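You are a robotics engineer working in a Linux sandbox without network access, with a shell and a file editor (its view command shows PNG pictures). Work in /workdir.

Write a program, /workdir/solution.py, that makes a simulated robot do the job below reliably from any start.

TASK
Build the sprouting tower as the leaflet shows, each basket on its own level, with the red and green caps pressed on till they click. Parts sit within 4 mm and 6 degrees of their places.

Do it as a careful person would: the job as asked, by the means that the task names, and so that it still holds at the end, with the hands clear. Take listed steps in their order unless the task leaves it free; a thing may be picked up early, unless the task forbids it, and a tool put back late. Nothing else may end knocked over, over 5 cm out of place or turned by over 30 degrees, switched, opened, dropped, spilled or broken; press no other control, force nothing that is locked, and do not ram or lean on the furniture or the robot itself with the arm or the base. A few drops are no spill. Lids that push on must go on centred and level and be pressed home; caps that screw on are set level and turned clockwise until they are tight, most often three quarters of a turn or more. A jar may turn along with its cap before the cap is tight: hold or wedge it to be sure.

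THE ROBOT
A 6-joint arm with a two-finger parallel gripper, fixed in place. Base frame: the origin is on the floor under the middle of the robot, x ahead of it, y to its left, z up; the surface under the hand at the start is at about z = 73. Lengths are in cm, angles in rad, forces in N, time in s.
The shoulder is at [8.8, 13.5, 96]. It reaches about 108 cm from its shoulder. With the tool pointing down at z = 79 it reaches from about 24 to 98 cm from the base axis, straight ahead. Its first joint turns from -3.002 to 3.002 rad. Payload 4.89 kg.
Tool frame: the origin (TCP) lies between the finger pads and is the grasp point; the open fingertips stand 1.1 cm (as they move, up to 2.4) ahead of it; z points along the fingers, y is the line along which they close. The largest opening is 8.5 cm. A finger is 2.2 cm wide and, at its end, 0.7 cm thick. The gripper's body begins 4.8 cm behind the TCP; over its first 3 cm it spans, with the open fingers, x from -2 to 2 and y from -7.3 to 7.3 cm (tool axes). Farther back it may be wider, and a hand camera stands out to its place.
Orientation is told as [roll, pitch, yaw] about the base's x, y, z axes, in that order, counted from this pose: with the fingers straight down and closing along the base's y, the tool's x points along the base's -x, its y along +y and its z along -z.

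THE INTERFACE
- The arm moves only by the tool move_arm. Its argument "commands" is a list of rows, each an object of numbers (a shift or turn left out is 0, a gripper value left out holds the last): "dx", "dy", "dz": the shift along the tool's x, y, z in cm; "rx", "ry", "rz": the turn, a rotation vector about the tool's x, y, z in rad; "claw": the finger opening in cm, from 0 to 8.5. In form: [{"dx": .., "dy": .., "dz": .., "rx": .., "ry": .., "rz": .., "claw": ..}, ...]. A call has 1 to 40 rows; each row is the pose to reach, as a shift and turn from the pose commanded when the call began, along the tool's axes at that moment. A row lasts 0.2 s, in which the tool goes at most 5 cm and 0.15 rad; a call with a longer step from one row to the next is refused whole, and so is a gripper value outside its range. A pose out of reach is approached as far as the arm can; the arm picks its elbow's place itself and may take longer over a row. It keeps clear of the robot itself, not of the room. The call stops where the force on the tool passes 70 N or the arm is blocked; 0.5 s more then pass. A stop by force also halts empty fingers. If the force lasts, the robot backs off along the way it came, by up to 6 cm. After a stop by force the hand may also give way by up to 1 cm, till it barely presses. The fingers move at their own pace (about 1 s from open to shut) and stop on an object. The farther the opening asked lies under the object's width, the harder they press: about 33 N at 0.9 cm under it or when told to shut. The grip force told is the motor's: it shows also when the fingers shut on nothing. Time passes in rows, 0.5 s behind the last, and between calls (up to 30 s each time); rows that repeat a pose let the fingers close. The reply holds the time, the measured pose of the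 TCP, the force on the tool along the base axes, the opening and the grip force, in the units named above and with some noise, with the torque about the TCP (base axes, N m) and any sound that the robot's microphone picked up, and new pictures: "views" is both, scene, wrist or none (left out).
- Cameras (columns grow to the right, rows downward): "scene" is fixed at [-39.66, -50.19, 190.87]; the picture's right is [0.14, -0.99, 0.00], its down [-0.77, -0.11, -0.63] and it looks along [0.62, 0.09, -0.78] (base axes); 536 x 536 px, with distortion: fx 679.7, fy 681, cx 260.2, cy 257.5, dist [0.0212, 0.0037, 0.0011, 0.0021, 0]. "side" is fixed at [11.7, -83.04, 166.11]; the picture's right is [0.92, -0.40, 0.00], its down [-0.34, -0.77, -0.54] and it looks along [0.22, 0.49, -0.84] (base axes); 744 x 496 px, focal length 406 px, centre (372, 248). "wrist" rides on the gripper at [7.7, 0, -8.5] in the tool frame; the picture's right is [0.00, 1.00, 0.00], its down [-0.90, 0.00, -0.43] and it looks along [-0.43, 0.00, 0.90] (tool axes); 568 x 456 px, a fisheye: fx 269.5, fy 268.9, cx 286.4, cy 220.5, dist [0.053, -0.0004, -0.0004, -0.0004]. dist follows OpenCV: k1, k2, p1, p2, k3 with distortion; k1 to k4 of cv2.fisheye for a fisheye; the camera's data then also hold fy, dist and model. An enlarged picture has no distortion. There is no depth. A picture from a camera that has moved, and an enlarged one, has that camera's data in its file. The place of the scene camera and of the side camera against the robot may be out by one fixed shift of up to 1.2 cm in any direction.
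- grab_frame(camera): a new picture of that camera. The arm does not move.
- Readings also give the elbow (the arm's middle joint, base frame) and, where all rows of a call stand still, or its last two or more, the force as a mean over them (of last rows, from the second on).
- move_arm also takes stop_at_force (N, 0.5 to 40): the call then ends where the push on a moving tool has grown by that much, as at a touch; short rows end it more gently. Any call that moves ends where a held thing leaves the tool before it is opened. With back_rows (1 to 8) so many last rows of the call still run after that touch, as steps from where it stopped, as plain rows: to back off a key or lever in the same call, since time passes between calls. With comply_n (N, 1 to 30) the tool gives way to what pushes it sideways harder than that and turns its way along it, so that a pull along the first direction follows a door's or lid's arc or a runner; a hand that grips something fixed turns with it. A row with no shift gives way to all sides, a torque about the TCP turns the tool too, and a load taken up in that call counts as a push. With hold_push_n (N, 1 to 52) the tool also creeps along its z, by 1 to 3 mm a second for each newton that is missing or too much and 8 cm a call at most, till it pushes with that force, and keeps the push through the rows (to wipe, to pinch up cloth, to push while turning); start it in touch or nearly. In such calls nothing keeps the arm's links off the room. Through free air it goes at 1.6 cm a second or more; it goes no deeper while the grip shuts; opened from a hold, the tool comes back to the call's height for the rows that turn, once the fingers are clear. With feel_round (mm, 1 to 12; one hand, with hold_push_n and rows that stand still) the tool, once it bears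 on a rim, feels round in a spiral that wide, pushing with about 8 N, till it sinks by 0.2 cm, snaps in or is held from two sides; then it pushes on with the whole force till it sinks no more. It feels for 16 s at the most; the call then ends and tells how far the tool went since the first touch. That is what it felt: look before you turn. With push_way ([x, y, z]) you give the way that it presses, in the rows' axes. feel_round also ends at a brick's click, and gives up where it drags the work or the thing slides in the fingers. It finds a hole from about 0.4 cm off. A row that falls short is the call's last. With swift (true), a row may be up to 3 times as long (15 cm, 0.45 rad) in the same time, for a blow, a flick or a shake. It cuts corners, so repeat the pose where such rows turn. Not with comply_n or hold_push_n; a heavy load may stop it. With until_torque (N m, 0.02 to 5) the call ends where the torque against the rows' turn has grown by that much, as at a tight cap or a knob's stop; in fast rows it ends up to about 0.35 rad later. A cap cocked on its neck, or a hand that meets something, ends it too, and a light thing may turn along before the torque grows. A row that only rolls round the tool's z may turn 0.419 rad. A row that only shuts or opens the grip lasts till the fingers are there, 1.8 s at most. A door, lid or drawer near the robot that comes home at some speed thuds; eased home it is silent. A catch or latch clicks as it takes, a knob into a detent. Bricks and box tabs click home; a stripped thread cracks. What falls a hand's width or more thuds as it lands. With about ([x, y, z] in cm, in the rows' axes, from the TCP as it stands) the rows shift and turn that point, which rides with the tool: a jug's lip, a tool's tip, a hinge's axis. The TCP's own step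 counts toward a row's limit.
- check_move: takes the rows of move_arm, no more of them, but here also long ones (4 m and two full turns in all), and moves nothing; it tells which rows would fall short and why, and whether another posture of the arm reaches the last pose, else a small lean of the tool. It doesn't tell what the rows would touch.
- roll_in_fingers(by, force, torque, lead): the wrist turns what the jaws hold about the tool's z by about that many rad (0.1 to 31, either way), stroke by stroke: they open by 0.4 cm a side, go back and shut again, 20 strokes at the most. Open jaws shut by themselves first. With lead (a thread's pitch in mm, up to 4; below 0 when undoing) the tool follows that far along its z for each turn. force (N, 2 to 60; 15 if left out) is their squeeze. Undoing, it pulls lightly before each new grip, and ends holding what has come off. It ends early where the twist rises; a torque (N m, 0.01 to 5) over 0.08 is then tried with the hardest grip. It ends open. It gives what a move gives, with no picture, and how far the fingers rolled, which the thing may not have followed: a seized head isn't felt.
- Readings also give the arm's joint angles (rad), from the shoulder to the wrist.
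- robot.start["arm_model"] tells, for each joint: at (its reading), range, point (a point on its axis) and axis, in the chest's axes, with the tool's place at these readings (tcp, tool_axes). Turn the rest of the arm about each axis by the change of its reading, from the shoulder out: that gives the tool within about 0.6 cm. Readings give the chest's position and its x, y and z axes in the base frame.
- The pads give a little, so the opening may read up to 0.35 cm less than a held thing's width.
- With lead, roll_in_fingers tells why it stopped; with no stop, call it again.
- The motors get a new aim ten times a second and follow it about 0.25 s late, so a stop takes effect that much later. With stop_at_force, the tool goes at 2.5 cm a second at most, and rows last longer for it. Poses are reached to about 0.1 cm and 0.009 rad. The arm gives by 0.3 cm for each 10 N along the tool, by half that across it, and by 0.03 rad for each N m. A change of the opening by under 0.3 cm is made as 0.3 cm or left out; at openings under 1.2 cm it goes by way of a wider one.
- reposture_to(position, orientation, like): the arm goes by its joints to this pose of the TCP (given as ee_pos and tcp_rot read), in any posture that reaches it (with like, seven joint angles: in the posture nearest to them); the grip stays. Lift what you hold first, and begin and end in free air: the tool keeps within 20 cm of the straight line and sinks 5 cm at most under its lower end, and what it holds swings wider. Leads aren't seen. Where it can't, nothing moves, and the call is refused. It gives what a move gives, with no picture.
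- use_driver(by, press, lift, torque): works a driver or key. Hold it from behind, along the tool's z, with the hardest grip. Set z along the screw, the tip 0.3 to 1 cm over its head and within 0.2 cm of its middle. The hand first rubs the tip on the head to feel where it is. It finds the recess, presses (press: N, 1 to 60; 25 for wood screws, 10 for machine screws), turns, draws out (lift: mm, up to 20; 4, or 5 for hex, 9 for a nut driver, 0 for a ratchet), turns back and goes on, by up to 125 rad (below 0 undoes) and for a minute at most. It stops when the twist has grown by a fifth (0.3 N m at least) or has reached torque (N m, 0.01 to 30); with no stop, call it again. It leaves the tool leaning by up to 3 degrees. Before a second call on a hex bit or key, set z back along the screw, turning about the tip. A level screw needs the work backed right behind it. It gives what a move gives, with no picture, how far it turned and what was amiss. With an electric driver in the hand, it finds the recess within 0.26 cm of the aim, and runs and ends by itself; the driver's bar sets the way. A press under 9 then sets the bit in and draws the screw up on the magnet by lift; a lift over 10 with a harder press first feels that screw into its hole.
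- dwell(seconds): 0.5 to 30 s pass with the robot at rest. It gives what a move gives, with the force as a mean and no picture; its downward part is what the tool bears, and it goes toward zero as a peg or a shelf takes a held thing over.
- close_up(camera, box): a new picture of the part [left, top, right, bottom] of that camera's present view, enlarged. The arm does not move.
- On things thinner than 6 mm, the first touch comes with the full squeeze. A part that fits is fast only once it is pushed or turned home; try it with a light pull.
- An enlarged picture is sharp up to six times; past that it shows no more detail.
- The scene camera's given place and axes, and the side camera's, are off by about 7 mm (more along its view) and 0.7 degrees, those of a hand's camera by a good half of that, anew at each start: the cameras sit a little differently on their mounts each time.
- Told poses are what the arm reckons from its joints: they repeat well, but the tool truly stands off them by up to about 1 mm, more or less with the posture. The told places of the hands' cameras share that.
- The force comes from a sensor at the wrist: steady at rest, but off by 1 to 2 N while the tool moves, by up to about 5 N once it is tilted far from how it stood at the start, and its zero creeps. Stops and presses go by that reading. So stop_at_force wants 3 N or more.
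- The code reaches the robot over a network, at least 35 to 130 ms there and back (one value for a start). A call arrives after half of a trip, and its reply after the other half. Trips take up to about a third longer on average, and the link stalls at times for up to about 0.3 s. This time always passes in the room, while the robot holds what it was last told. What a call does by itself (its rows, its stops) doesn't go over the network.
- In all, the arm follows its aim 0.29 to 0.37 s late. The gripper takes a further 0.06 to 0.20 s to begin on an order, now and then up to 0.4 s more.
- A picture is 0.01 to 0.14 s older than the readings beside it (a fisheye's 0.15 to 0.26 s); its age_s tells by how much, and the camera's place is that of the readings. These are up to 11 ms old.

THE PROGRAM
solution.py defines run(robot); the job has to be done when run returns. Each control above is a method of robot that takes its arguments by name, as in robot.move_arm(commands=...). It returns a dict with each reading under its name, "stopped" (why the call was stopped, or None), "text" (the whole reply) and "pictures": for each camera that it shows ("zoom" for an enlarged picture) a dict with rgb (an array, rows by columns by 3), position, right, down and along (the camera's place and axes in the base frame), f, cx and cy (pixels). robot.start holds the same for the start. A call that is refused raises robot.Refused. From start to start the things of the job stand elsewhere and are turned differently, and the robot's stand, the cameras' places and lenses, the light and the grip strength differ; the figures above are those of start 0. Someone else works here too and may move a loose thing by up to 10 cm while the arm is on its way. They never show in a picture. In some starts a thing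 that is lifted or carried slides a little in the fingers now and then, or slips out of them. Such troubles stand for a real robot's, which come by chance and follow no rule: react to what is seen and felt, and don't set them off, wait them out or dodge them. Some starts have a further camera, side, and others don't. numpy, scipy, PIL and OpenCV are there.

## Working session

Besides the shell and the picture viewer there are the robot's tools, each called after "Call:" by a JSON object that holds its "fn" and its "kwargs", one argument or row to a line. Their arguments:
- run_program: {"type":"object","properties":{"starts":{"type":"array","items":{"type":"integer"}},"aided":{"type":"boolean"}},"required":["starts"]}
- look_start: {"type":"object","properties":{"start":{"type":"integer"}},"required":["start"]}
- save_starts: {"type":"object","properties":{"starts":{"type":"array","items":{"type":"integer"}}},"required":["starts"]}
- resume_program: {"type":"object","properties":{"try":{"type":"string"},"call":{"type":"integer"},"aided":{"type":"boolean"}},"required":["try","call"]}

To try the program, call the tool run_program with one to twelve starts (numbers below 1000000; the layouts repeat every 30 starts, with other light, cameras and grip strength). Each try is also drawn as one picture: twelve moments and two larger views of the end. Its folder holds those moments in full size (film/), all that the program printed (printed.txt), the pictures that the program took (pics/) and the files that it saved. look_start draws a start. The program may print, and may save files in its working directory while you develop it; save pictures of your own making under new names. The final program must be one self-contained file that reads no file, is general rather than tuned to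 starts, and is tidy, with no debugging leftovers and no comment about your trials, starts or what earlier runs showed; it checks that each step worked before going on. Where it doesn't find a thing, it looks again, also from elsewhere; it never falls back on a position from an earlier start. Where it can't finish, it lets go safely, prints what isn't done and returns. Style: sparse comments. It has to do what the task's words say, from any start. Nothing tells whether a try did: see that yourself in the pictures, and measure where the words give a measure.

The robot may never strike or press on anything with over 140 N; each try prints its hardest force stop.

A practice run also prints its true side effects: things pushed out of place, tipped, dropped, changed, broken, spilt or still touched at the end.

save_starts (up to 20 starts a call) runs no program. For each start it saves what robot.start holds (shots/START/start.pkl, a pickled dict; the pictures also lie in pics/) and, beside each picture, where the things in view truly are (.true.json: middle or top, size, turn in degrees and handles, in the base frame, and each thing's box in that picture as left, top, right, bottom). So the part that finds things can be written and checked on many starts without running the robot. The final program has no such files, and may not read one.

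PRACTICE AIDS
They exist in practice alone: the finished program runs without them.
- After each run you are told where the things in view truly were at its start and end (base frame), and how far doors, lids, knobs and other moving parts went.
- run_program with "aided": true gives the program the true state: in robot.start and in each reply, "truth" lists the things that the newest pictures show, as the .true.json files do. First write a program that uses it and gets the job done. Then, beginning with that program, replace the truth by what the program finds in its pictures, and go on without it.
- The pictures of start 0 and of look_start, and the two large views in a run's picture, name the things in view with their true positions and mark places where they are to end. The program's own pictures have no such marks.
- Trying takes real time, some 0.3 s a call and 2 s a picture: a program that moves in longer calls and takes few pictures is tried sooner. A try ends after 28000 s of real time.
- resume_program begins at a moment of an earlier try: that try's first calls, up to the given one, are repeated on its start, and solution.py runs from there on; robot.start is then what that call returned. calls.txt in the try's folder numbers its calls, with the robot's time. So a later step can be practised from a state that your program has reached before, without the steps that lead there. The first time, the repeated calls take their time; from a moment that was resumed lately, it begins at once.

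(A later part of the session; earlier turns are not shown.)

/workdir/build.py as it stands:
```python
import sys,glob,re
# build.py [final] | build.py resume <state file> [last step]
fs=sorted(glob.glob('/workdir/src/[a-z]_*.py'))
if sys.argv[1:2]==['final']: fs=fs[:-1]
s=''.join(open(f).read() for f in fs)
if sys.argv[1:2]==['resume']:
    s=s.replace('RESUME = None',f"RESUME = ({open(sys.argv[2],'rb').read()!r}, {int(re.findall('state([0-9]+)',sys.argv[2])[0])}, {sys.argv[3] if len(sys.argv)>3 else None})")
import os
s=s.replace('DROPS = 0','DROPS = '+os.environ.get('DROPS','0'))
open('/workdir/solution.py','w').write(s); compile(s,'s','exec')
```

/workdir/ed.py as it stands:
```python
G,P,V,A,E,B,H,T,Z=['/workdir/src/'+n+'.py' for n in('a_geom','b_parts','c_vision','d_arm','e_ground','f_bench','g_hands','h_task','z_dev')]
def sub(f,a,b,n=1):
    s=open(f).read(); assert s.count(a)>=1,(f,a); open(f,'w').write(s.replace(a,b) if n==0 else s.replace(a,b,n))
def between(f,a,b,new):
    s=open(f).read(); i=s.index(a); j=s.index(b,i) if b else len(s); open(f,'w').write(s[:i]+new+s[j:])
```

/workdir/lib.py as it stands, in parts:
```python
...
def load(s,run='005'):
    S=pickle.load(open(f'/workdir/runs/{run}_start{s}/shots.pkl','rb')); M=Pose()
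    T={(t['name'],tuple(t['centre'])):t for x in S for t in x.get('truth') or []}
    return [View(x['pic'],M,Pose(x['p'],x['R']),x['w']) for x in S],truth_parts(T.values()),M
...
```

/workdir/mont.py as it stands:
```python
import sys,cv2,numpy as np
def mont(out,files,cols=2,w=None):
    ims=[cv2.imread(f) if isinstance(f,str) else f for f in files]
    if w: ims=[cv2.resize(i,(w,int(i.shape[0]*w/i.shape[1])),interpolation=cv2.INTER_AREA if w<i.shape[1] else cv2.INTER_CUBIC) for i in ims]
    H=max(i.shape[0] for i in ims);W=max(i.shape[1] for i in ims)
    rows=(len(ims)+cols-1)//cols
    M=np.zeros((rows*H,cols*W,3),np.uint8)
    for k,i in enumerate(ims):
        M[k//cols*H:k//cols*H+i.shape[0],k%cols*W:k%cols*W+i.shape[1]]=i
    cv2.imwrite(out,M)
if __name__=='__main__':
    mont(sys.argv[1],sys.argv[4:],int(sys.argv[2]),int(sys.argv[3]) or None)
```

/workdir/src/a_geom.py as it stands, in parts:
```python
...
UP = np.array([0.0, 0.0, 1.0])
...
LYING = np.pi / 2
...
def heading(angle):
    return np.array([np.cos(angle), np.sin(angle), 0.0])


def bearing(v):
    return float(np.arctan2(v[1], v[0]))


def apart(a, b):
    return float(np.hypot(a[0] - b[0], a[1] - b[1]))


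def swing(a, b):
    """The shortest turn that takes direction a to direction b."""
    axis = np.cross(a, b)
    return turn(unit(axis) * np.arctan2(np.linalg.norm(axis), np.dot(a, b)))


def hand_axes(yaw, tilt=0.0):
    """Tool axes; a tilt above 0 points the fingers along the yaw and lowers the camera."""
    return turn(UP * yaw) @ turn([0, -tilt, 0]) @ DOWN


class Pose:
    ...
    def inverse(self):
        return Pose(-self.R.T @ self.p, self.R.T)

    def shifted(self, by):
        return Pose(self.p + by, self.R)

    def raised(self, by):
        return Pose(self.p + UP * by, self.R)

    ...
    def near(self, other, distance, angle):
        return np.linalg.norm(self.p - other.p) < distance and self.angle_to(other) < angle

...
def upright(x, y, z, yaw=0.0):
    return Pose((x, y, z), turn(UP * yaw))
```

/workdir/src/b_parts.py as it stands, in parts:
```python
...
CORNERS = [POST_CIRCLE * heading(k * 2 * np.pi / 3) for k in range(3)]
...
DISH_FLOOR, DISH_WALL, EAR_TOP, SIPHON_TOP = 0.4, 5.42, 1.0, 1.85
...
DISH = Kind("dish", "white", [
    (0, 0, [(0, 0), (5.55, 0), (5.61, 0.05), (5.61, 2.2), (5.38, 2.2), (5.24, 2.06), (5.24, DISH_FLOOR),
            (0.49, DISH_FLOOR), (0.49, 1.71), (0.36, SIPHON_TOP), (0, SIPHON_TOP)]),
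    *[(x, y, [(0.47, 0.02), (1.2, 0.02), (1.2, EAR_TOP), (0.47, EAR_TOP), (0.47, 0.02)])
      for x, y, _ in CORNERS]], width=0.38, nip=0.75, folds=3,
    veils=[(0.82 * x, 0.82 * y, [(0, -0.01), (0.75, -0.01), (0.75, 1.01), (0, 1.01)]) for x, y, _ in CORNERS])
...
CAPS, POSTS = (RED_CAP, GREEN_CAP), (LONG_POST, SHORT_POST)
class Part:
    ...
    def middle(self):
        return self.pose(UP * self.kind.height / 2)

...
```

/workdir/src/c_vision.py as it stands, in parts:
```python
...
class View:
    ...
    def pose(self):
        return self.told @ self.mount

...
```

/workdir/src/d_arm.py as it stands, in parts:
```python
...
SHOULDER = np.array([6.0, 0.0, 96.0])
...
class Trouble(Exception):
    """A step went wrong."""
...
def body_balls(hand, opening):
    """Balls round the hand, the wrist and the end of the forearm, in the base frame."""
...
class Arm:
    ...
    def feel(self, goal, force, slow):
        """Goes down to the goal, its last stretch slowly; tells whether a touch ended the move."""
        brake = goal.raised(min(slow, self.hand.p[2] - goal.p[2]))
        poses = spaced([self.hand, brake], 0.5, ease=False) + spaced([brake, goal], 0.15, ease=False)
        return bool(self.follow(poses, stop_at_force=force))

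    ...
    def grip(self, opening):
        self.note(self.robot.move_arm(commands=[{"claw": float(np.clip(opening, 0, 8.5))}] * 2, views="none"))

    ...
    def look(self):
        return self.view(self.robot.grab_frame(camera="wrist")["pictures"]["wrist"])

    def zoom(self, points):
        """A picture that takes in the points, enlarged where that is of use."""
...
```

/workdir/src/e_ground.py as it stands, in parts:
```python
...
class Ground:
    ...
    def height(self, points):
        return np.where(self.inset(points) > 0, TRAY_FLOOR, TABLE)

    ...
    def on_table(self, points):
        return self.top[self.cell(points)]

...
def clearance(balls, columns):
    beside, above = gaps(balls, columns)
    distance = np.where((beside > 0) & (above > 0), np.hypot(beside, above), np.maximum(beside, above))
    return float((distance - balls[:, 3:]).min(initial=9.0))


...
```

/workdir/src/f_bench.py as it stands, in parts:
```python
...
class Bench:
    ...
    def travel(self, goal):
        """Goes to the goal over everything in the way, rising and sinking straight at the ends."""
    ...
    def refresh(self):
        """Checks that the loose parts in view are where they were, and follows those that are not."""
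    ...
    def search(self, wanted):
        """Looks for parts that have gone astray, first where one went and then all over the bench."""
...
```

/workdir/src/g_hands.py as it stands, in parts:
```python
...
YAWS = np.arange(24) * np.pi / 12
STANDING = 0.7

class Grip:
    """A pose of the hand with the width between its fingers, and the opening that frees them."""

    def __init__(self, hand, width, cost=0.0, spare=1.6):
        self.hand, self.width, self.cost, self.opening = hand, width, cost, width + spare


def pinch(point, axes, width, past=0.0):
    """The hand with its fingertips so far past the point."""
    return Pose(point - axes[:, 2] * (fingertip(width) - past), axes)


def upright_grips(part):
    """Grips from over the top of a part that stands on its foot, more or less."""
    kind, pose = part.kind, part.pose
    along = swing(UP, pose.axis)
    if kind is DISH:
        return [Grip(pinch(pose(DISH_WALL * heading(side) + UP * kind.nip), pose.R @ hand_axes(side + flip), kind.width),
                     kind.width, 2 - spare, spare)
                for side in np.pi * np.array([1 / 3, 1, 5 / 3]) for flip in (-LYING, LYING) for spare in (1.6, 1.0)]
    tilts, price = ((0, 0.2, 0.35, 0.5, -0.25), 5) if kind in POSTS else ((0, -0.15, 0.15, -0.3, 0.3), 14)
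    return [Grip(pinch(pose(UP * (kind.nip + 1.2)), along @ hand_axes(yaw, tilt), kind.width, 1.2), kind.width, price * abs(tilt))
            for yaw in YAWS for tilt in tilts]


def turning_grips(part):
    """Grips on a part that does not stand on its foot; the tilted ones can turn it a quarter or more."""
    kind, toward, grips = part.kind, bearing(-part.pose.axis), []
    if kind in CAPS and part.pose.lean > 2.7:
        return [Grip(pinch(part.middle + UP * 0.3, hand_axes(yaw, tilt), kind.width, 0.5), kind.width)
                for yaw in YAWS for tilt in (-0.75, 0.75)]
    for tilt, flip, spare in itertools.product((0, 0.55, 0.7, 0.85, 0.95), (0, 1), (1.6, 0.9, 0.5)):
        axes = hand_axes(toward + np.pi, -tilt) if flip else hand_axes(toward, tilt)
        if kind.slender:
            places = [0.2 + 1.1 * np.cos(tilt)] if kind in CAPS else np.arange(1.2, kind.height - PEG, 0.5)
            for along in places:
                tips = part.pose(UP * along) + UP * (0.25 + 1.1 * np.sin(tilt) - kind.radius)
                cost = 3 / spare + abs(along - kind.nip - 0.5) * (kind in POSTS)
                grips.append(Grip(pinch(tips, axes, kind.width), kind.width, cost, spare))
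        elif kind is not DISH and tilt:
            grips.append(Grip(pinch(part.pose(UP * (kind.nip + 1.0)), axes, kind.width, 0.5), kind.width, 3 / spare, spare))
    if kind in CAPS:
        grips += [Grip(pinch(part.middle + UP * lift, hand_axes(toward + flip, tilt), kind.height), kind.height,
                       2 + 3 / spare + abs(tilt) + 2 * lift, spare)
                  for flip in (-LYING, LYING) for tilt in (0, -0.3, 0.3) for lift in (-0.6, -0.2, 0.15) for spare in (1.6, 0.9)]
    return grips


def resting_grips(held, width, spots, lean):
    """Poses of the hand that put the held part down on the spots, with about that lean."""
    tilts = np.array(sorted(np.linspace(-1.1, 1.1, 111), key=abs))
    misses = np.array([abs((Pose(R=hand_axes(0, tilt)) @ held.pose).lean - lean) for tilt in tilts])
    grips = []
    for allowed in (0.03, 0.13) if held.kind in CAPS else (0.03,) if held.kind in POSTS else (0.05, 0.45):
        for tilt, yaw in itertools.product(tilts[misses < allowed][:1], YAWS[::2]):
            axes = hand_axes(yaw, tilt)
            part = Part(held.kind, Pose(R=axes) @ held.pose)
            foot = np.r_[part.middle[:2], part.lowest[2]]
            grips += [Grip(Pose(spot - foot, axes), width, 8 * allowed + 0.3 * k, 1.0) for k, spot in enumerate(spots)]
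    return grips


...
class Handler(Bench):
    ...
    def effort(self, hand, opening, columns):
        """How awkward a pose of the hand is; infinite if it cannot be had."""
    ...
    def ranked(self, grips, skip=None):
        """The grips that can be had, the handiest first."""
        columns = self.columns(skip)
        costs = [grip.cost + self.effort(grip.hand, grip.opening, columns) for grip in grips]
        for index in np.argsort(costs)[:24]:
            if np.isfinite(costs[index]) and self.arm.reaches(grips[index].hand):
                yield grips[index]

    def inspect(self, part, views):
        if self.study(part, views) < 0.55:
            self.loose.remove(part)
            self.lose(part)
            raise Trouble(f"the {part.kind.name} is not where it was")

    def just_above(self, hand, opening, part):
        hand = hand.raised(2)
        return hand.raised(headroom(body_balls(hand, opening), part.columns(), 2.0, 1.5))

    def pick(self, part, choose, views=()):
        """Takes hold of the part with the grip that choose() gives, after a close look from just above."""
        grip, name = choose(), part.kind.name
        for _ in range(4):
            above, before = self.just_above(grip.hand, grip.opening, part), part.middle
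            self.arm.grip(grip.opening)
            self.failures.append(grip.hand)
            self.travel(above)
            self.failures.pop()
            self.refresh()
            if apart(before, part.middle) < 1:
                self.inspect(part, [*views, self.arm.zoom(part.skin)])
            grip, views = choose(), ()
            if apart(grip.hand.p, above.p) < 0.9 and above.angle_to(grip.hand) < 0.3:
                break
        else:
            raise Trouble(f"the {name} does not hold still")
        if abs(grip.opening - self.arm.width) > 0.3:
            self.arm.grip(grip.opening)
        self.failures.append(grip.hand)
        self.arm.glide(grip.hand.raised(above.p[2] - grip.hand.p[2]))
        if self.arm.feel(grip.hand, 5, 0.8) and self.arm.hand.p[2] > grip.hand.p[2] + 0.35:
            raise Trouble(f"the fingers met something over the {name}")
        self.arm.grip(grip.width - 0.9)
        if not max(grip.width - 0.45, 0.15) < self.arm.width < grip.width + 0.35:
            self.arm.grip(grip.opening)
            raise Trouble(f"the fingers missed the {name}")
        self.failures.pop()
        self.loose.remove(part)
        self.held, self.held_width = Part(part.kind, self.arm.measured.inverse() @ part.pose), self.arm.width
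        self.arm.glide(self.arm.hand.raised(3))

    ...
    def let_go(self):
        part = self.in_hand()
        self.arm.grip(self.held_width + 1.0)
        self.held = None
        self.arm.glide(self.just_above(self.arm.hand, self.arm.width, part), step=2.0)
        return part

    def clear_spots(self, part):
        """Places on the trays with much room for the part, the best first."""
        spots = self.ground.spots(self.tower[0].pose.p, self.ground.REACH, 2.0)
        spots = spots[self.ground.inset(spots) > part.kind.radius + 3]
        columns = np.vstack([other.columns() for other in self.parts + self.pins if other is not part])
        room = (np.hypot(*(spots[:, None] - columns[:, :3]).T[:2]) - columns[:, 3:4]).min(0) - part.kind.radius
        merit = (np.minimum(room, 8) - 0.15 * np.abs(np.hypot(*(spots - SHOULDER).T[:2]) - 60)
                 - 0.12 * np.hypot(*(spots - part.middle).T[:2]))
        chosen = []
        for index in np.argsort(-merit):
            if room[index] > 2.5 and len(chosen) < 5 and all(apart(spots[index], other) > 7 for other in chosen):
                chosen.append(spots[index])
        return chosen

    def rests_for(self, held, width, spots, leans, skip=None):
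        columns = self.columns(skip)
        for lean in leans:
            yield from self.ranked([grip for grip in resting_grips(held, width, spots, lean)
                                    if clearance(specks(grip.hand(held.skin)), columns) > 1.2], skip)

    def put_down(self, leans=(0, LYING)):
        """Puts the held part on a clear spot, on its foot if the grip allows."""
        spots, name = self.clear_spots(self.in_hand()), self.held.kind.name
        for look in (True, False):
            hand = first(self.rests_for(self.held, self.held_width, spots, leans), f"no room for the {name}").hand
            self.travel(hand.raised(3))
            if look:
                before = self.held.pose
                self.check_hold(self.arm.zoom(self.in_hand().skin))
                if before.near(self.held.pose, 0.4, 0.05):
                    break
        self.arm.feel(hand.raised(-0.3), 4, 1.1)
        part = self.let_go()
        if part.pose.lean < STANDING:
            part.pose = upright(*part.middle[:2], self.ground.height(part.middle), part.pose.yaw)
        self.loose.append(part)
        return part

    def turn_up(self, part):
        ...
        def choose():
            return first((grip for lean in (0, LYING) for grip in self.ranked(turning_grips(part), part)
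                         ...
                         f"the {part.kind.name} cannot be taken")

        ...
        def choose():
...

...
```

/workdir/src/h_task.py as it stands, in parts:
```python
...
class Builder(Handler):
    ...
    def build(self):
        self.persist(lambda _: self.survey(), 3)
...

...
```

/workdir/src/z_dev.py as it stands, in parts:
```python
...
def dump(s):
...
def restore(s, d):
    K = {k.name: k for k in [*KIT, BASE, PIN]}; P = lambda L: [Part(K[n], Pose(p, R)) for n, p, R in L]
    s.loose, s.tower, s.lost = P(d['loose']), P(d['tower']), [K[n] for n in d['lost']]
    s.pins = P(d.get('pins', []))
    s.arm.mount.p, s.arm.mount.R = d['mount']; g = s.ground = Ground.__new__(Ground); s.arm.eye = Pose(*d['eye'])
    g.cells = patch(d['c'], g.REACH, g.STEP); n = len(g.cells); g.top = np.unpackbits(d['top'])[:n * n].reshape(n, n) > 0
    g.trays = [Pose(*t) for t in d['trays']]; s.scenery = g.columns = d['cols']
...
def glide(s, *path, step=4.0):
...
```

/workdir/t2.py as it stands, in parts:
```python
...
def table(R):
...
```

```bash
cd /workdir; python mont.py tmp/m.png 4 340 runs/014_start10/o0056.jpg runs/014_start12/o0467.jpg runs/014_start12/o0475.jpg runs/014_start13/o0295.jpg; sed -n '/^\[60\]/,/^\[119\]/p' runs/010_start4/log.txt | grep -E "picked|left|lost|TROUBLE" | cut -c1-200; grep -h "TRUE hold" runs/01[1-4]*/log.txt | python3 -c "
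import sys,re
for l in sys.stdin:
    v=[float(x) for x in re.search(r'slid \[(.*?)\]',l)[1].split()]; t=re.search(r'tilt (\d+) est (\d+)',l)
    if max(map(abs,v))>.2 or abs(int(t[1])-int(t[2]))>2: print(l.strip()[:140])
"
```

```text
[60] picked long post posture [-0.35 63.81 84.55  0.    0.    0.35] stretch 55
[66] TROUBLE in check_hold the long post is not seen in the hand
[70] TROUBLE in check_hold the long post is not seen in the hand
[74] TROUBLE in check_hold the long post is not seen in the hand
[78] TROUBLE in check_hold the long post is not seen in the hand
[82] TROUBLE in check_hold the long post is not seen in the hand
[86] TROUBLE in check_hold the long post is not seen in the hand
[90] TROUBLE in check_hold the long post is not seen in the hand
[94] TROUBLE in check_hold the long post is not seen in the hand
[98] TROUBLE in check_hold the long post is not seen in the hand
[102] TROUBLE in check_hold the long post is not seen in the hand
[106] TROUBLE in check_hold the long post is not seen in the hand
[110] TROUBLE in check_hold the long post is not seen in the hand
[114] TROUBLE in check_hold the long post is not seen in the hand
[118] TROUBLE in check_hold the long post is not seen in the hand
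[119] move  t 233.1 [ 81.37 -10.72  87.58] F [-0.1, -0.4, -0.1] w 0.92 0.0 stopped in row 5: the held thing left the tool; the commanded pose is now the measured one
[193]  TRUE hold red cap slid [-0.16  0.1   0.15] left [-0.03  0.08  0.1 ] tilt 8 est 5
[165]  TRUE hold dish slid [ 0.04  0.21 -0.31] left [ 0.02  0.16 -0.03] tilt 0 est 0
[372]  TRUE hold red cap slid [-0.03  0.01  0.12] left [-0.07 -0.09  0.17] tilt 5 est 8
```

View /workdir/tmp/m.png

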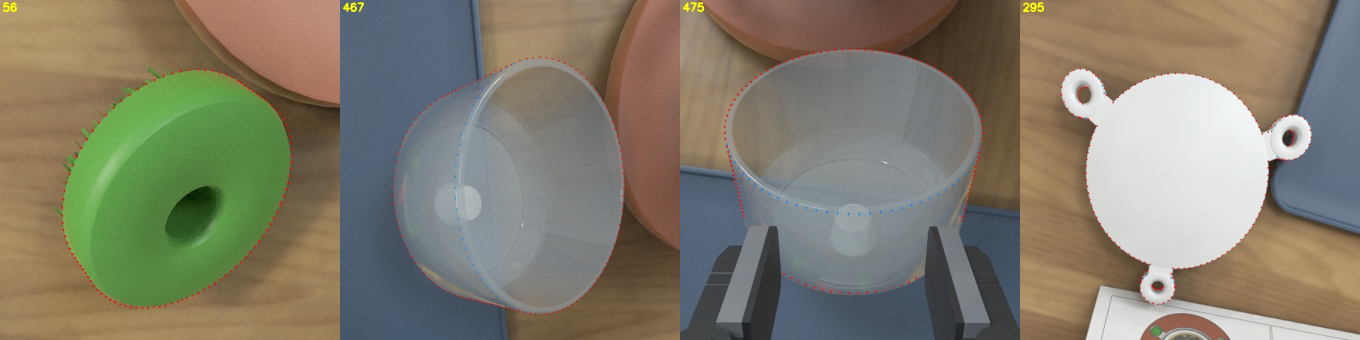

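```bash
cd /workdir; python - <<'EOF'
from ed import *
between(H,'class Grip:','def pinch','''class Grip:
    """A pose of the hand with the width between its fingers, and the opening that frees them.

    The hand comes straight down to its entry, which lies so far behind along the fingers.
    """

    def __init__(self, hand, width, cost=0.0, spare=1.6, behind=0.0):
        self.hand, self.width, self.cost, self.opening = hand, width, cost, width + spare
        self.entry = hand.shifted(-behind * hand.axis)
        self.stops = [self.entry, hand] if behind else [hand]


''')
sub(H,'''    for tilt, flip, spare in itertools.product((0, 0.55''','''    if kind is DISH:
        ears = [(part.pose(corner + UP * EAR_TOP / 2), bearing(part.pose.R @ corner)) for corner in CORNERS]
        return [Grip(pinch(ear, hand_axes(side, -tilt), 2.4, 0.2), 2.4, 1 - tilt) for ear, side in ears for tilt in (0.75, 0.95)]
    for tilt, flip, spare in itertools.product((0, 0.55''')
sub(H,'''        elif kind is not DISH and tilt:
            grips.append(Grip(pinch(part.pose(UP * (kind.nip + 1.0)), axes, kind.width, 0.5), kind.width, 3 / spare, spare))
''','''        elif tilt > max(part.pose.lean - LYING - 0.05, 0):
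            hand = pinch(part.pose(UP * (kind.nip + 1.0)), axes, kind.width, 0.5)
            grips.append(Grip(hand, kind.width, 3 / spare, spare, 5.0))
''')
sub(H,'''    for allowed in (0.03, 0.13) if held.kind in CAPS else (0.03,) if held.kind in POSTS else (0.05, 0.45):''',
'''    for allowed in (0.03, 0.13) if held.kind in CAPS else (0.03,) if held.kind in POSTS else (0.05, 0.45, 0.65, 1.25)[:3 + (held.kind is DISH)]:''')
sub(H,'''grip.cost + self.effort(grip.hand, grip.opening, columns) for grip in grips]''','''grip.cost + max(self.effort(hand, grip.opening, columns) for hand in grip.stops) for grip in grips]''')
sub(H,'''self.just_above(grip.hand, grip.opening, part), part.middle''','''self.just_above(grip.entry, grip.opening, part), part.middle''')
sub(H,'''            if apart(grip.hand.p, above.p) < 0.9''','''            if apart(grip.entry.p, above.p) < 0.9''')
between(H,'''        self.arm.glide(grip.hand.raised(above.p[2]''','''        self.arm.grip(grip.width - 0.9)''','''        self.arm.glide(grip.entry.raised(above.p[2] - grip.entry.p[2]))
        for hand in grip.stops:
            if self.arm.feel(hand, 5, 0.8) and self.arm.hand.p[2] > hand.p[2] + 0.35:
                raise Trouble(f"the fingers met something over the {name}")
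''')
sub(A,'''        """Goes down to the goal, its last stretch slowly; tells whether a touch ended the move."""
        brake = goal.raised(min(slow, self.hand.p[2] - goal.p[2]))
''','''        """Goes to the goal, its last stretch slowly; tells whether a touch ended the move."""
        brake = between(goal, self.hand, slow / max(np.linalg.norm(goal.p - self.hand.p), slow))
''')
between(H,'    def clear_spots','    def rests_for','''    def clear_spots(self, part):
        """Places with much room for the part, the best first; the trays are better than the bare table."""
        spots = self.ground.spots(self.tower[0].pose.p, self.ground.REACH, 2.0)
        inset, around = self.ground.inset(spots), np.array([(part.kind.radius + 10) * heading(yaw) for yaw in YAWS])
        keep = (np.abs(inset) > part.kind.radius + 3) & ((inset > 0) | self.ground.on_table(spots[:, None] + around).all(1))
        spots, bare = spots[keep], inset[keep] < 0
        columns = np.vstack([other.columns() for other in self.parts + self.pins if other is not part])
        room = (np.hypot(*(spots[:, None] - columns[:, :3]).T[:2]) - columns[:, 3:4]).min(0) - part.kind.radius
        merit = (np.minimum(room, 8) - 5 * bare - 0.15 * np.abs(np.hypot(*(spots - SHOULDER).T[:2]) - 60)
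                 - 0.12 * np.hypot(*(spots - part.middle).T[:2]))
        chosen = []
        for index in np.argsort(-merit):
            if room[index] > 2.5 and len(chosen) < 6 and all(apart(spots[index], other) > 7 for other in chosen):
                chosen.append(spots[index])
        return chosen

''')
sub(H,'''        part = self.let_go()
        if part.pose.lean < STANDING:
            part.pose = upright(*part.middle[:2], self.ground.height(part.middle), part.pose.yaw)
''','''        part = self.let_go()
        if part.pose.lean < (1.35 if part.kind is DISH else STANDING):
            pivot = part.lowest
            part.pose = Pose(pivot, swing(part.pose.axis, UP)) @ Pose(-pivot) @ part.pose
            part.pose = upright(*part.pose.p[:2], self.ground.height(part.middle), part.pose.yaw)
''')
EOF
ls runs/014_start1[023]/state*; grep -n "" runs/014_start10/calls.txt | sed -n '46,50p' | cut -c1-150
```

```text
runs/014_start10/state0033.pkl
runs/014_start12/state0035.pkl
runs/014_start12/state0054.pkl
runs/014_start12/state0072.pkl
runs/014_start12/state0090.pkl
runs/014_start12/state0108.pkl
runs/014_start12/state0148.pkl
runs/014_start12/state0240.pkl
runs/014_start12/state0259.pkl
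runs/014_start12/state0277.pkl
runs/014_start12/state0316.pkl
runs/014_start12/state0334.pkl
runs/014_start12/state0353.pkl
runs/014_start12/state0400.pkl
runs/014_start12/state0440.pkl
runs/014_start13/state0035.pkl
runs/014_start13/state0054.pkl
runs/014_start13/state0095.pkl
runs/014_start13/state0113.pkl
runs/014_start13/state0131.pkl
runs/014_start13/state0150.pkl
runs/014_start13/state0195.pkl
runs/014_start13/state0214.pkl
runs/014_start13/state0232.pkl
runs/014_start13/state0250.pkl
runs/014_start13/state0268.pkl
46:46 120.6 s move_arm
47:47 122.2 s move_arm
48:48 124.0 s move_arm
49:49 126.5 s move_arm
50:50 126.6 s grab_frame
```

```bash
cd /workdir; python - <<'EOF'
from ed import *
sub(Z,"    s.pins = P(d.get('pins', []))","    s.pins = P(d.get('pins', [])); s.lost_at = d.get('lost_at')")
EOF
cat > lost.py <<'EOF'
import pickle,sys,numpy as np
# lost.py run state call kind x y  : state with the (nearest-to-shoulder) part of that kind lost
run,st,call,kind,x,y=sys.argv[1:7]
d=pickle.load(open(f'runs/{run}/state{int(st):04d}.pkl','rb'))
i=min((k for k,p in enumerate(d['loose']) if p[0]==kind),key=lambda k:np.hypot(*(d['loose'][k][1][:2]-(6,0))))
d['loose'].pop(i); d['lost'].append(kind); d['lost_at']=np.array([float(x),float(y),85.])
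f=f'runs/{run}/state{int(call):04d}.pkl'; pickle.dump(d,open(f,'wb'))
import os; os.system(f'python build.py resume {f} {len(d["tower"])-3}')
EOF
python lost.py 014_start10 33 48 "green basket" 50.8 -46.9
```

```text
(no output)
```

Call:
{"fn": "resume_program", "kwargs": {
  "try": "runs/014_start10",
  "call": 48,
  "aided": true
}}

```text
start 10: the program ran to its end; ended at 220 s after 54 calls; force stops 0; side effects: none; picture: runs/015_start10/film.png
truly, at the start (base frame, cm): sprouting tower base middle [52.3, -28.2, 75.3], turned 44.0 degrees; wheatgrass basket middle [35.0, -71.1, 76.3], turned -135.0 degrees; long post middle [59.4, -12.4, 79.1], turned -136.0 degrees; long post middle [63.2, -16.4, 79.1], turned -136.0 degrees; long post middle [63.4, -8.6, 79.1], turned -136.0 degrees; sprouting dish middle [75.4, -1.3, 74.6], turned -126.0 degrees; red cabbage basket middle [33.2, -43.1, 76.3], turned -135.0 degrees; short post middle [94.0, -15.1, 78.0], turned -136.0 degrees; short post middle [90.2, -11.1, 78.0], turned -136.0 degrees; short post middle [90.1, -18.9, 78.0], turned -136.0 degrees; sprouting dish middle [77.5, -23.9, 74.6], turned -136.0 degrees; wheat grain basket middle [48.1, -58.0, 76.3], turned -135.0 degrees; clear dome middle [20.9, -56.2, 77.7], turned -135.0 degrees; siphon cap middle [39.1, -47.2, 74.4], turned 109.0 degrees; siphon cap middle [39.5, -61.4, 74.4], turned -75.0 degrees; post cap middle [31.3, -61.5, 74.5], turned -147.0 degrees
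truly, at the end (base frame, cm): sprouting tower base middle [52.3, -28.2, 75.3], turned 44.0 degrees; wheatgrass basket middle [52.3, -28.2, 77.2], turned -14.0 degrees; long post middle [59.4, -12.4, 79.1], turned -136.0 degrees; long post middle [63.2, -16.4, 79.1], turned -136.0 degrees; long post middle [63.4, -8.6, 79.1], turned -136.0 degrees; sprouting dish middle [75.4, -1.3, 74.6], turned -126.0 degrees; red cabbage basket middle [33.2, -43.1, 76.3], turned -135.0 degrees; short post middle [94.0, -15.1, 78.0], turned -136.0 degrees; short post middle [90.2, -11.1, 78.0], turned -136.0 degrees; short post middle [90.1, -18.9, 78.0], turned -136.0 degrees; sprouting dish middle [77.5, -23.9, 74.6], turned -136.0 degrees; wheat grain basket middle [48.1, -58.0, 76.3], turned -135.0 degrees; clear dome middle [20.9, -56.2, 77.7], turned -135.0 degrees; siphon cap middle [39.1, -47.2, 74.4], turned 109.0 degrees; siphon cap middle [39.5, -61.4, 74.4], turned -75.0 degrees; post cap middle [31.3, -61.5, 74.5], turned -147.0 degrees
[55] took in [('green basket', [56.0, -41.4, 76.3], 2.4)]
[82] moved green cap [ 44.26 -51.54  74.49] [ 43.25 -50.65  74.5 ]
[82] moved green basket [ 59.53 -46.09  75.8 ] [ 61.76 -47.33  75.8 ]
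real 189 steps done 1
```

```bash
cd /workdir; python lost.py 014_start12 440 455 "dome" 48.1 -28.8
```

```text
(no output)
```

Call:
{"fn": "resume_program", "kwargs": {
  "try": "runs/014_start12",
  "call": 455,
  "aided": true
}}

```text
start 12: the program ran to its end; ended at 893 s after 60 calls; force stops 0; side effects: none; picture: runs/016_start12/film.png
truly, at the start (base frame, cm): sprouting tower base middle [46.7, -26.1, 75.3], turned 73.0 degrees; wheatgrass basket middle [26.2, -63.9, 76.3], turned -107.0 degrees; long post middle [51.9, -4.5, 79.1], turned -133.0 degrees; long post middle [55.9, -8.3, 79.1], turned -133.0 degrees; long post middle [55.7, -0.5, 79.1], turned -133.0 degrees; sprouting dish middle [68.6, 6.8, 74.6], turned -131.0 degrees; red cabbage basket middle [23.9, -35.1, 76.3], turned 40.0 degrees; short post middle [86.6, -5.7, 78.0], turned -133.0 degrees; short post middle [82.6, -1.9, 78.0], turned -133.0 degrees; short post middle [82.8, -9.7, 78.0], turned -133.0 degrees; sprouting dish middle [70.5, -15.2, 74.6], turned -133.0 degrees; wheat grain basket middle [40.2, -47.3, 76.3], turned -172.0 degrees; clear dome middle [16.0, -48.5, 77.7], turned -138.0 degrees; siphon cap middle [28.1, -47.7, 74.4], turned 46.0 degrees; siphon cap middle [7.5, -50.5, 74.4], turned 27.0 degrees; post cap middle [30.5, -52.3, 74.5], turned -40.0 degrees
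truly, at the end (base frame, cm): sprouting tower base middle [46.7, -26.1, 75.3], turned 73.0 degrees; wheatgrass basket middle [46.7, -26.1, 77.2], turned -109.0 degrees; long post middle [51.8, -21.3, 81.8], turned -165.0 degrees; long post middle [48.3, -33.0, 81.8], turned -105.0 degrees; long post middle [39.9, -24.0, 81.8], turned -136.0 degrees; sprouting dish middle [47.0, -27.4, 86.1], turned -167.0 degrees; red cabbage basket middle [46.7, -26.1, 88.2], turned 38.0 degrees; short post middle [48.3, -33.0, 90.5], turned -105.0 degrees; short post middle [51.9, -21.2, 90.5], turned -135.0 degrees; short post middle [39.9, -24.0, 90.5], turned -121.0 degrees; sprouting dish middle [47.0, -27.4, 93.7], turned -167.0 degrees; wheat grain basket middle [46.6, -26.3, 95.8], turned 155.0 degrees; clear dome middle [38.5, -39.2, 77.3], turned 124.0 degrees; siphon cap middle [46.7, -26.2, 94.2], turned 138.0 degrees; post cap middle [30.5, -52.3, 74.5], turned -40.0 degrees; post cap middle [19.5, -58.1, 74.5], turned -81.0 degrees
[466] took in [('dome', [38.4, -39.2, 77.2], 2.4)]
[468] TROUBLE in pick the dome cannot be taken
[471] TROUBLE in pick the dome cannot be taken
[474] TROUBLE in pick the dome cannot be taken
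[479] found tower [ 46.73 -26.1   73.  ] 0.749
[481] TROUBLE in pick the dome cannot be taken
[484] TROUBLE in pick the dome cannot be taken
[487] TROUBLE in pick the dome cannot be taken
[490] TROUBLE in pick the dome cannot be taken
[495] found tower [ 46.72 -26.1   73.  ] 0.75
[497] TROUBLE in pick the dome cannot be taken
[500] TROUBLE in pick the dome cannot be taken
[503] TROUBLE in pick the dome cannot be taken
[506] TROUBLE in pick the dome cannot be taken
[511] found tower [ 46.73 -26.1   73.  ] 0.75
[513] TROUBLE in pick the dome cannot be taken
Stopped: the dome cannot be taken. Not done: dome.
real 904 steps done None
```

```bash
cd /workdir; python lost.py 014_start13 268 283 "dish" 51 -30.3
```

```text
(no output)
```

Call:
{"fn": "resume_program", "kwargs": {
  "try": "runs/014_start13",
  "call": 283,
  "aided": true
}}

```text
start 13: the program ran to its end; ended at 659 s after 56 calls; force stops 0; side effects: none; picture: runs/017_start13/film.png
truly, at the start (base frame, cm): sprouting tower base middle [48.6, -28.3, 75.3], turned 172.0 degrees; wheatgrass basket middle [31.2, -63.4, 76.3], turned -62.0 degrees; long post middle [53.8, -4.8, 79.1], turned -133.0 degrees; long post middle [57.8, -8.6, 79.1], turned -133.0 degrees; long post middle [57.6, -0.8, 79.1], turned -133.0 degrees; sprouting dish middle [70.4, 4.3, 74.6], turned -133.0 degrees; red cabbage basket middle [25.5, -38.2, 76.3], turned 74.0 degrees; short post middle [88.5, -5.9, 78.0], turned -133.0 degrees; short post middle [84.5, -2.1, 78.0], turned -133.0 degrees; short post middle [84.7, -9.9, 78.0], turned -133.0 degrees; sprouting dish middle [72.4, -15.4, 74.6], turned -133.0 degrees; wheat grain basket middle [41.0, -50.9, 76.3], turned -135.0 degrees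; clear dome middle [13.8, -49.1, 77.7], turned -135.0 degrees; siphon cap middle [33.0, -45.0, 74.4], turned -123.0 degrees; siphon cap middle [21.8, -46.3, 74.4], turned 63.0 degrees; post cap middle [24.0, -51.2, 74.5], turned 12.0 degrees
truly, at the end (base frame, cm): sprouting tower base middle [48.6, -28.3, 75.3], turned 172.0 degrees; wheatgrass basket middle [48.5, -28.2, 77.2], turned -55.0 degrees; long post middle [55.1, -25.7, 81.8], turned 145.0 degrees; long post middle [47.5, -35.3, 81.8], turned -128.0 degrees; long post middle [43.0, -23.8, 81.8], turned -127.0 degrees; sprouting dish middle [48.4, -29.6, 86.1], turned 171.0 degrees; red cabbage basket middle [48.5, -28.2, 88.2], turned 80.0 degrees; short post middle [47.5, -35.3, 90.5], turned -127.0 degrees; short post middle [55.2, -25.7, 90.5], turned -156.0 degrees; short post middle [43.1, -23.9, 90.5], turned -171.0 degrees; sprouting dish middle [47.6, -27.5, 93.7], turned 52.0 degrees; wheat grain basket middle [41.0, -50.9, 76.3], turned -135.0 degrees; clear dome middle [13.8, -49.1, 77.7], turned -135.0 degrees; siphon cap middle [33.0, -45.0, 74.4], turned -123.0 degrees; siphon cap middle [48.6, -28.3, 86.6], turned 128.0 degrees; post cap middle [24.0, -51.2, 74.5], turned 12.0 degrees
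[294] took in [('dish', [68.9, -33.3, 74.1], 3.1)]
real 704 steps done 11
```

```bash
cd /workdir; sed -n '/^\[661\]/,/^\[800\]/p' runs/014_start11/log.txt | grep -v "check " | cut -c1-170 | head -60
```

```text
[661] move 1.0899999999999999 t 952.0 [ 39.71 -47.77  83.8 ] F [0.0, 0.6, 0.3] w 1.13 0.0 
[661] DEV DROP green cap 7 [ 39.55 -47.84  81.55]
[662] lost green cap [ 39.57 -47.93  83.47]
[666]  TRUE lost green cap [([55.6, -17.4, 94.8], 0)]
[666]  hits [('green c', 0.9, [39.7, -49.7, 74.7], 0.0), ('green c', 0.52, [39.7, -49.5, 74.5], 1.6), ('green c', 0.43, [20.7, -55.5, 76.5], 1.6), ('green c', 0.32, [40.6
[668]  fit study green cap 1 0.94 [ 39.73 -49.71  73.51] d [-0. -0. -0.] [-0.  0.  0.] view 668
[668]  fit study green cap 1 0.87 [ 39.71 -49.68  75.88] d [-0.03 -0.01 -0.03] [ 0. -0.  0.] view 668
[668] took in [('green cap', [39.7, -49.7, 74.7], 0.0)]
[668]  hits []
[670] move 3.6 t 964.8 [ 42.64 -53.99  87.34] F [-0.2, 0.6, -0.2] w 3.6 0.0 
[673]  fit study green cap 1 0.88 [ 39.75 -49.76  73.5 ] d [-0.04  0.03 -0.  ] [0. 0. 0.] view 673
[673]  fit study green cap 1 0.83 [ 39.67 -49.61  75.86] d [-0.11  0.05 -0.04] [ 0.  0. -0.] view 673
[676] move {'stop_at_force': 5} t 972.2 [ 39.81 -49.75  76.87] F [0.1, 0.0, 0.0] w 3.6 0.0 
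[677] move 1.1 t 973.7 [ 39.81 -49.75  76.88] F [0.1, -0.1, 0.1] w 1.97 26.8 
[678] picked green cap posture [-1.2  58.59 79.82 -0.   -0.    0.15] stretch 49
[681]  fit check_hold green cap 1 0.92 [ 46.27 -25.3   97.57] d [-0.03  0.04  0.04] [ 0.  -0.4  0. ] view 681
[681]  fit line_up long post 8 0.76 [ 55.69 -17.41  76.2 ] d [ 0.08 -0.   -0.  ] [-0.  -0.  -0.2] view 681
[681] seat [ 46.27 -25.33  93.6 ] hand z 97.02
[683] move {'stop_at_force': 10} t 987.7 [ 46.36 -25.36  97.09] F [-0.2, 0.7, 0.8] w 1.97 26.5 stopped in row 19: touch
[684] move 2.9699999999999998 t 989.1 [ 46.26 -25.33  97.12] F [0.4, 0.3, -0.6] w 3.0 0.2 
[686]  fit sits green cap 1 0.82 [ 46.17 -25.45  93.84] d [-0.11 -0.13  0.24] [-2.6  0.4 -0. ] view 686
[688] move 0.0 t 993.3 [ 46.26 -25.32  99.95] F [-0.2, 0.2, -0.9] w 0.0 27.4 
[690] move {'stop_at_force': 5} t 998.2 [ 46.31 -25.39  98.56] F [0.1, 0.2, 0.8] w 0.0 24.5 stopped in row 10: touch
[691] move {'hold_push_n': 22, 'push_way': [0.0019999986666669337, 0.0, 0.9999980000006667]} t 1000.5 [ 46.33 -25.44  98.39] F [-0.8, 0.8, 21.5] w 0.0 23.9 heard: snap
[692] === state saved; tower 16 green cap real 1428 sim 1003.0
[694]  fit study green cap 1 0.88 [ 18.38 -55.86  74.51] d [0.04 0.05 0.01] [ 0.   0.  -1.9] view 694
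[694]  fit study green cap 1 0.60 [ 20.2  -56.9   74.51] d [0.27 0.02 0.01] [ 0.   0.  -1.9] view 694
[702] move 3.6 t 1011.0 [ 20.64 -61.85  83.28] F [-0.1, 0.4, -0.2] w 3.6 0.0 
[705]  fit study green cap 1 0.89 [ 18.38 -55.89  74.32] d [ 0.02 -0.02 -0.18] [ 0.  0. -0.] view 705
[705]  fit study green cap 1 0.59 [ 20.22 -56.94  74.4 ] d [ 0.26  0.02 -0.1 ] [ 0.  0. -0.] view 705
[732] move 4.0 t 1019.4 [ 20.72 -57.2   79.19] F [-1.1, 1.9, 3.0] w 4.01 0.1 
[735]  fit study green cap 1 0.93 [ 18.33 -55.86  74.51] d [-0.11  0.    0.01] [ 0.  -0.   0.2] view 735
[735]  fit study green cap 1 0.56 [ 20.39 -57.02  74.52] d [ 0.14 -0.01  0.02] [ 0.  -0.   0.1] view 735
[743] move 3.6 t 1027.2 [ 19.45 -56.51  79.3 ] F [-0.3, 0.8, 0.3] w 3.6 0.0 
[746]  fit study green cap 1 0.89 [ 18.46 -55.9   74.48] d [ 0.13  0.03 -0.02] [ 0.   0.  -0.3] view 746
[746]  fit study green cap 1 0.57 [ 20.3  -56.95  74.5 ] d [ 0.15 -0.02 -0.  ] [-0.   0.  -0.2] view 746
[773] move 4.0 t 1036.7 [ 20.76 -57.29  79.21] F [-1.2, 1.8, 3.0] w 4.01 0.1 
[776]  fit study green cap 1 0.93 [ 18.35 -55.87  74.51] d [-0.11 -0.03  0.01] [-0.  -0.   0.2] view 776
[776]  fit study green cap 1 0.55 [ 20.42 -57.03  74.52] d [0.14 0.01 0.02] [ 0.  -0.   0.1] view 776
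[783] TROUBLE in pick the green cap does not hold still
[786]  fit study green cap 1 0.91 [ 18.37 -55.86  74.5 ] d [0.   0.02 0.  ] [-0.  -0.  -0.2] view 786
[786]  fit study green cap 1 0.61 [ 20.19 -56.9   74.51] d [ 0.3  -0.01  0.01] [-0.   0.  -0.2] view 786
[794] move 3.6 t 1050.6 [ 20.73 -62.    83.31] F [-0.2, 0.0, -0.5] w 3.6 0.1 
[797]  fit study green cap 1 0.90 [ 18.37 -55.89  74.31] d [ 0.02 -0.02 -0.19] [ 0.  0. -0.] view 797
[797]  fit study green cap 1 0.59 [ 20.21 -56.93  74.4 ] d [ 0.26  0.02 -0.1 ] [ 0.  0. -0.] view 797
[806] move {'stop_at_force': 5} t 1060.8 [ 20.9  -57.31  76.11] F [-1.0, 2.0, 2.9] w 3.6 0.0 
[807] move 1.1 t 1062.2 [ 20.86 -57.42  76.18] F [-2.3, 0.1, 5.7] w 2.09 29.3 
[808] picked green cap posture [-1.31 73.07 79.06  0.78 -0.61  0.53] stretch 66
[811]  fit check_hold green cap 1 0.62 [ 24.2  -57.19  76.29] d [ 0.01 -0.07  0.3 ] [-0.  -0.3  0. ] view 811
[812] move {'stop_at_force': 4} t 1072.3 [ 24.17 -55.46  76.85] F [2.1, -1.3, 1.0] w 2.09 29.3 stopped in row 11: touch
[813] move 3.09 t 1073.7 [ 24.17 -55.46  76.85] F [1.9, -1.2, 0.5] w 3.17 0.1 
[816] move 3.6 t 1077.5 [ 24.16 -55.42  80.1 ] F [1.2, -1.2, 0.0] w 3.65 0.1 
[819]  fit study green cap 1 0.82 [ 24.5  -57.1   73.49] d [ 0.29  0.15 -0.01] [-0. -0. -0.] view 819
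[819]  fit study green cap 1 0.77 [ 24.56 -56.98  75.83] d [ 0.36  0.27 -0.07] [-0.  0. -0.] view 819
[819]  fit study green cap 1 0.81 [ 24.5 -57.1  73.5] d [-0.01  0.    0.  ] [0.2 0.4 0. ] view 819
[822] move {'stop_at_force': 5} t 1086.2 [ 24.47 -57.12  76.85] F [-0.1, 0.2, 0.1] w 3.65 0.0 
[823] move 1.1 t 1087.6 [ 24.46 -57.14  76.86] F [0.3, -0.1, -0.1] w 1.99 28.5 
[824] picked green cap posture [-1.48 58.54 79.82  0.    0.   -0.61] stretch 49
[826] move  t 1093.1 [ 54.76 -34.44 103.23] F [-0.7, 0.0, -0.8] w 3.19 0.0 heard: thud
[828] move 1.0899999999999999 t 1096.0 [ 54.74 -34.48 103.21] F [-0.5, -0.2, -1.0] w 1.13 0.1 
```

```bash
cd /workdir; python - <<'EOF'
from ed import *
between(H,'class Grip:','def pinch','''class Grip:
    """A pose of the hand with the width between its fingers, and the opening that frees them."""

    def __init__(self, hand, width, cost=0.0, spare=1.6, behind=0.0):
        self.hand, self.width, self.cost, self.opening, self.behind = hand, width, cost, width + spare, behind

    @property
    def stops(self):
        """The hand comes straight down to the first of these, and goes on along its fingers."""
        return [self.hand.shifted(-self.behind * self.hand.axis), self.hand] if self.behind else [self.hand]


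''')
between(H,'    def pick(self','''        self.arm.grip(grip.width - 0.9)''','''    def aim(self, part, choose, views):
        """Brings the hand just above the grip that choose() gives, and corrects that grip by a close look."""
        for _ in range(4):
            grip, before = choose(), part.pose
            self.arm.grip(grip.opening)
            self.failures.append(grip.hand)
            self.travel(self.just_above(grip.stops[0], grip.opening, part))
            self.failures.pop()
            self.refresh()
            if apart(before.p, part.pose.p) < 1:
                self.inspect(part, [*views, self.arm.zoom(part.skin)])
            grip.hand, views = part.pose @ before.inverse() @ grip.hand, ()
            room = clearance(body_balls(grip.hand, grip.opening), self.columns(part))
            if before.near(part.pose, 0.9, 0.1) and room > self.least_room - 0.2:
                return grip
        raise Trouble(f"the {part.kind.name} does not hold still")

    def pick(self, part, choose, views=()):
        grip, name = self.aim(part, choose, views), part.kind.name
        self.failures.append(grip.hand)
        self.arm.glide(grip.stops[0].raised(self.arm.hand.p[2] - grip.stops[0].p[2]))
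        for hand in grip.stops:
            if self.arm.feel(hand, 5, 0.8) and self.arm.hand.p[2] > hand.p[2] + 0.35:
                raise Trouble(f"the fingers met something over the {name}")
''')
EOF
python build.py
```

```text
(no output)
```

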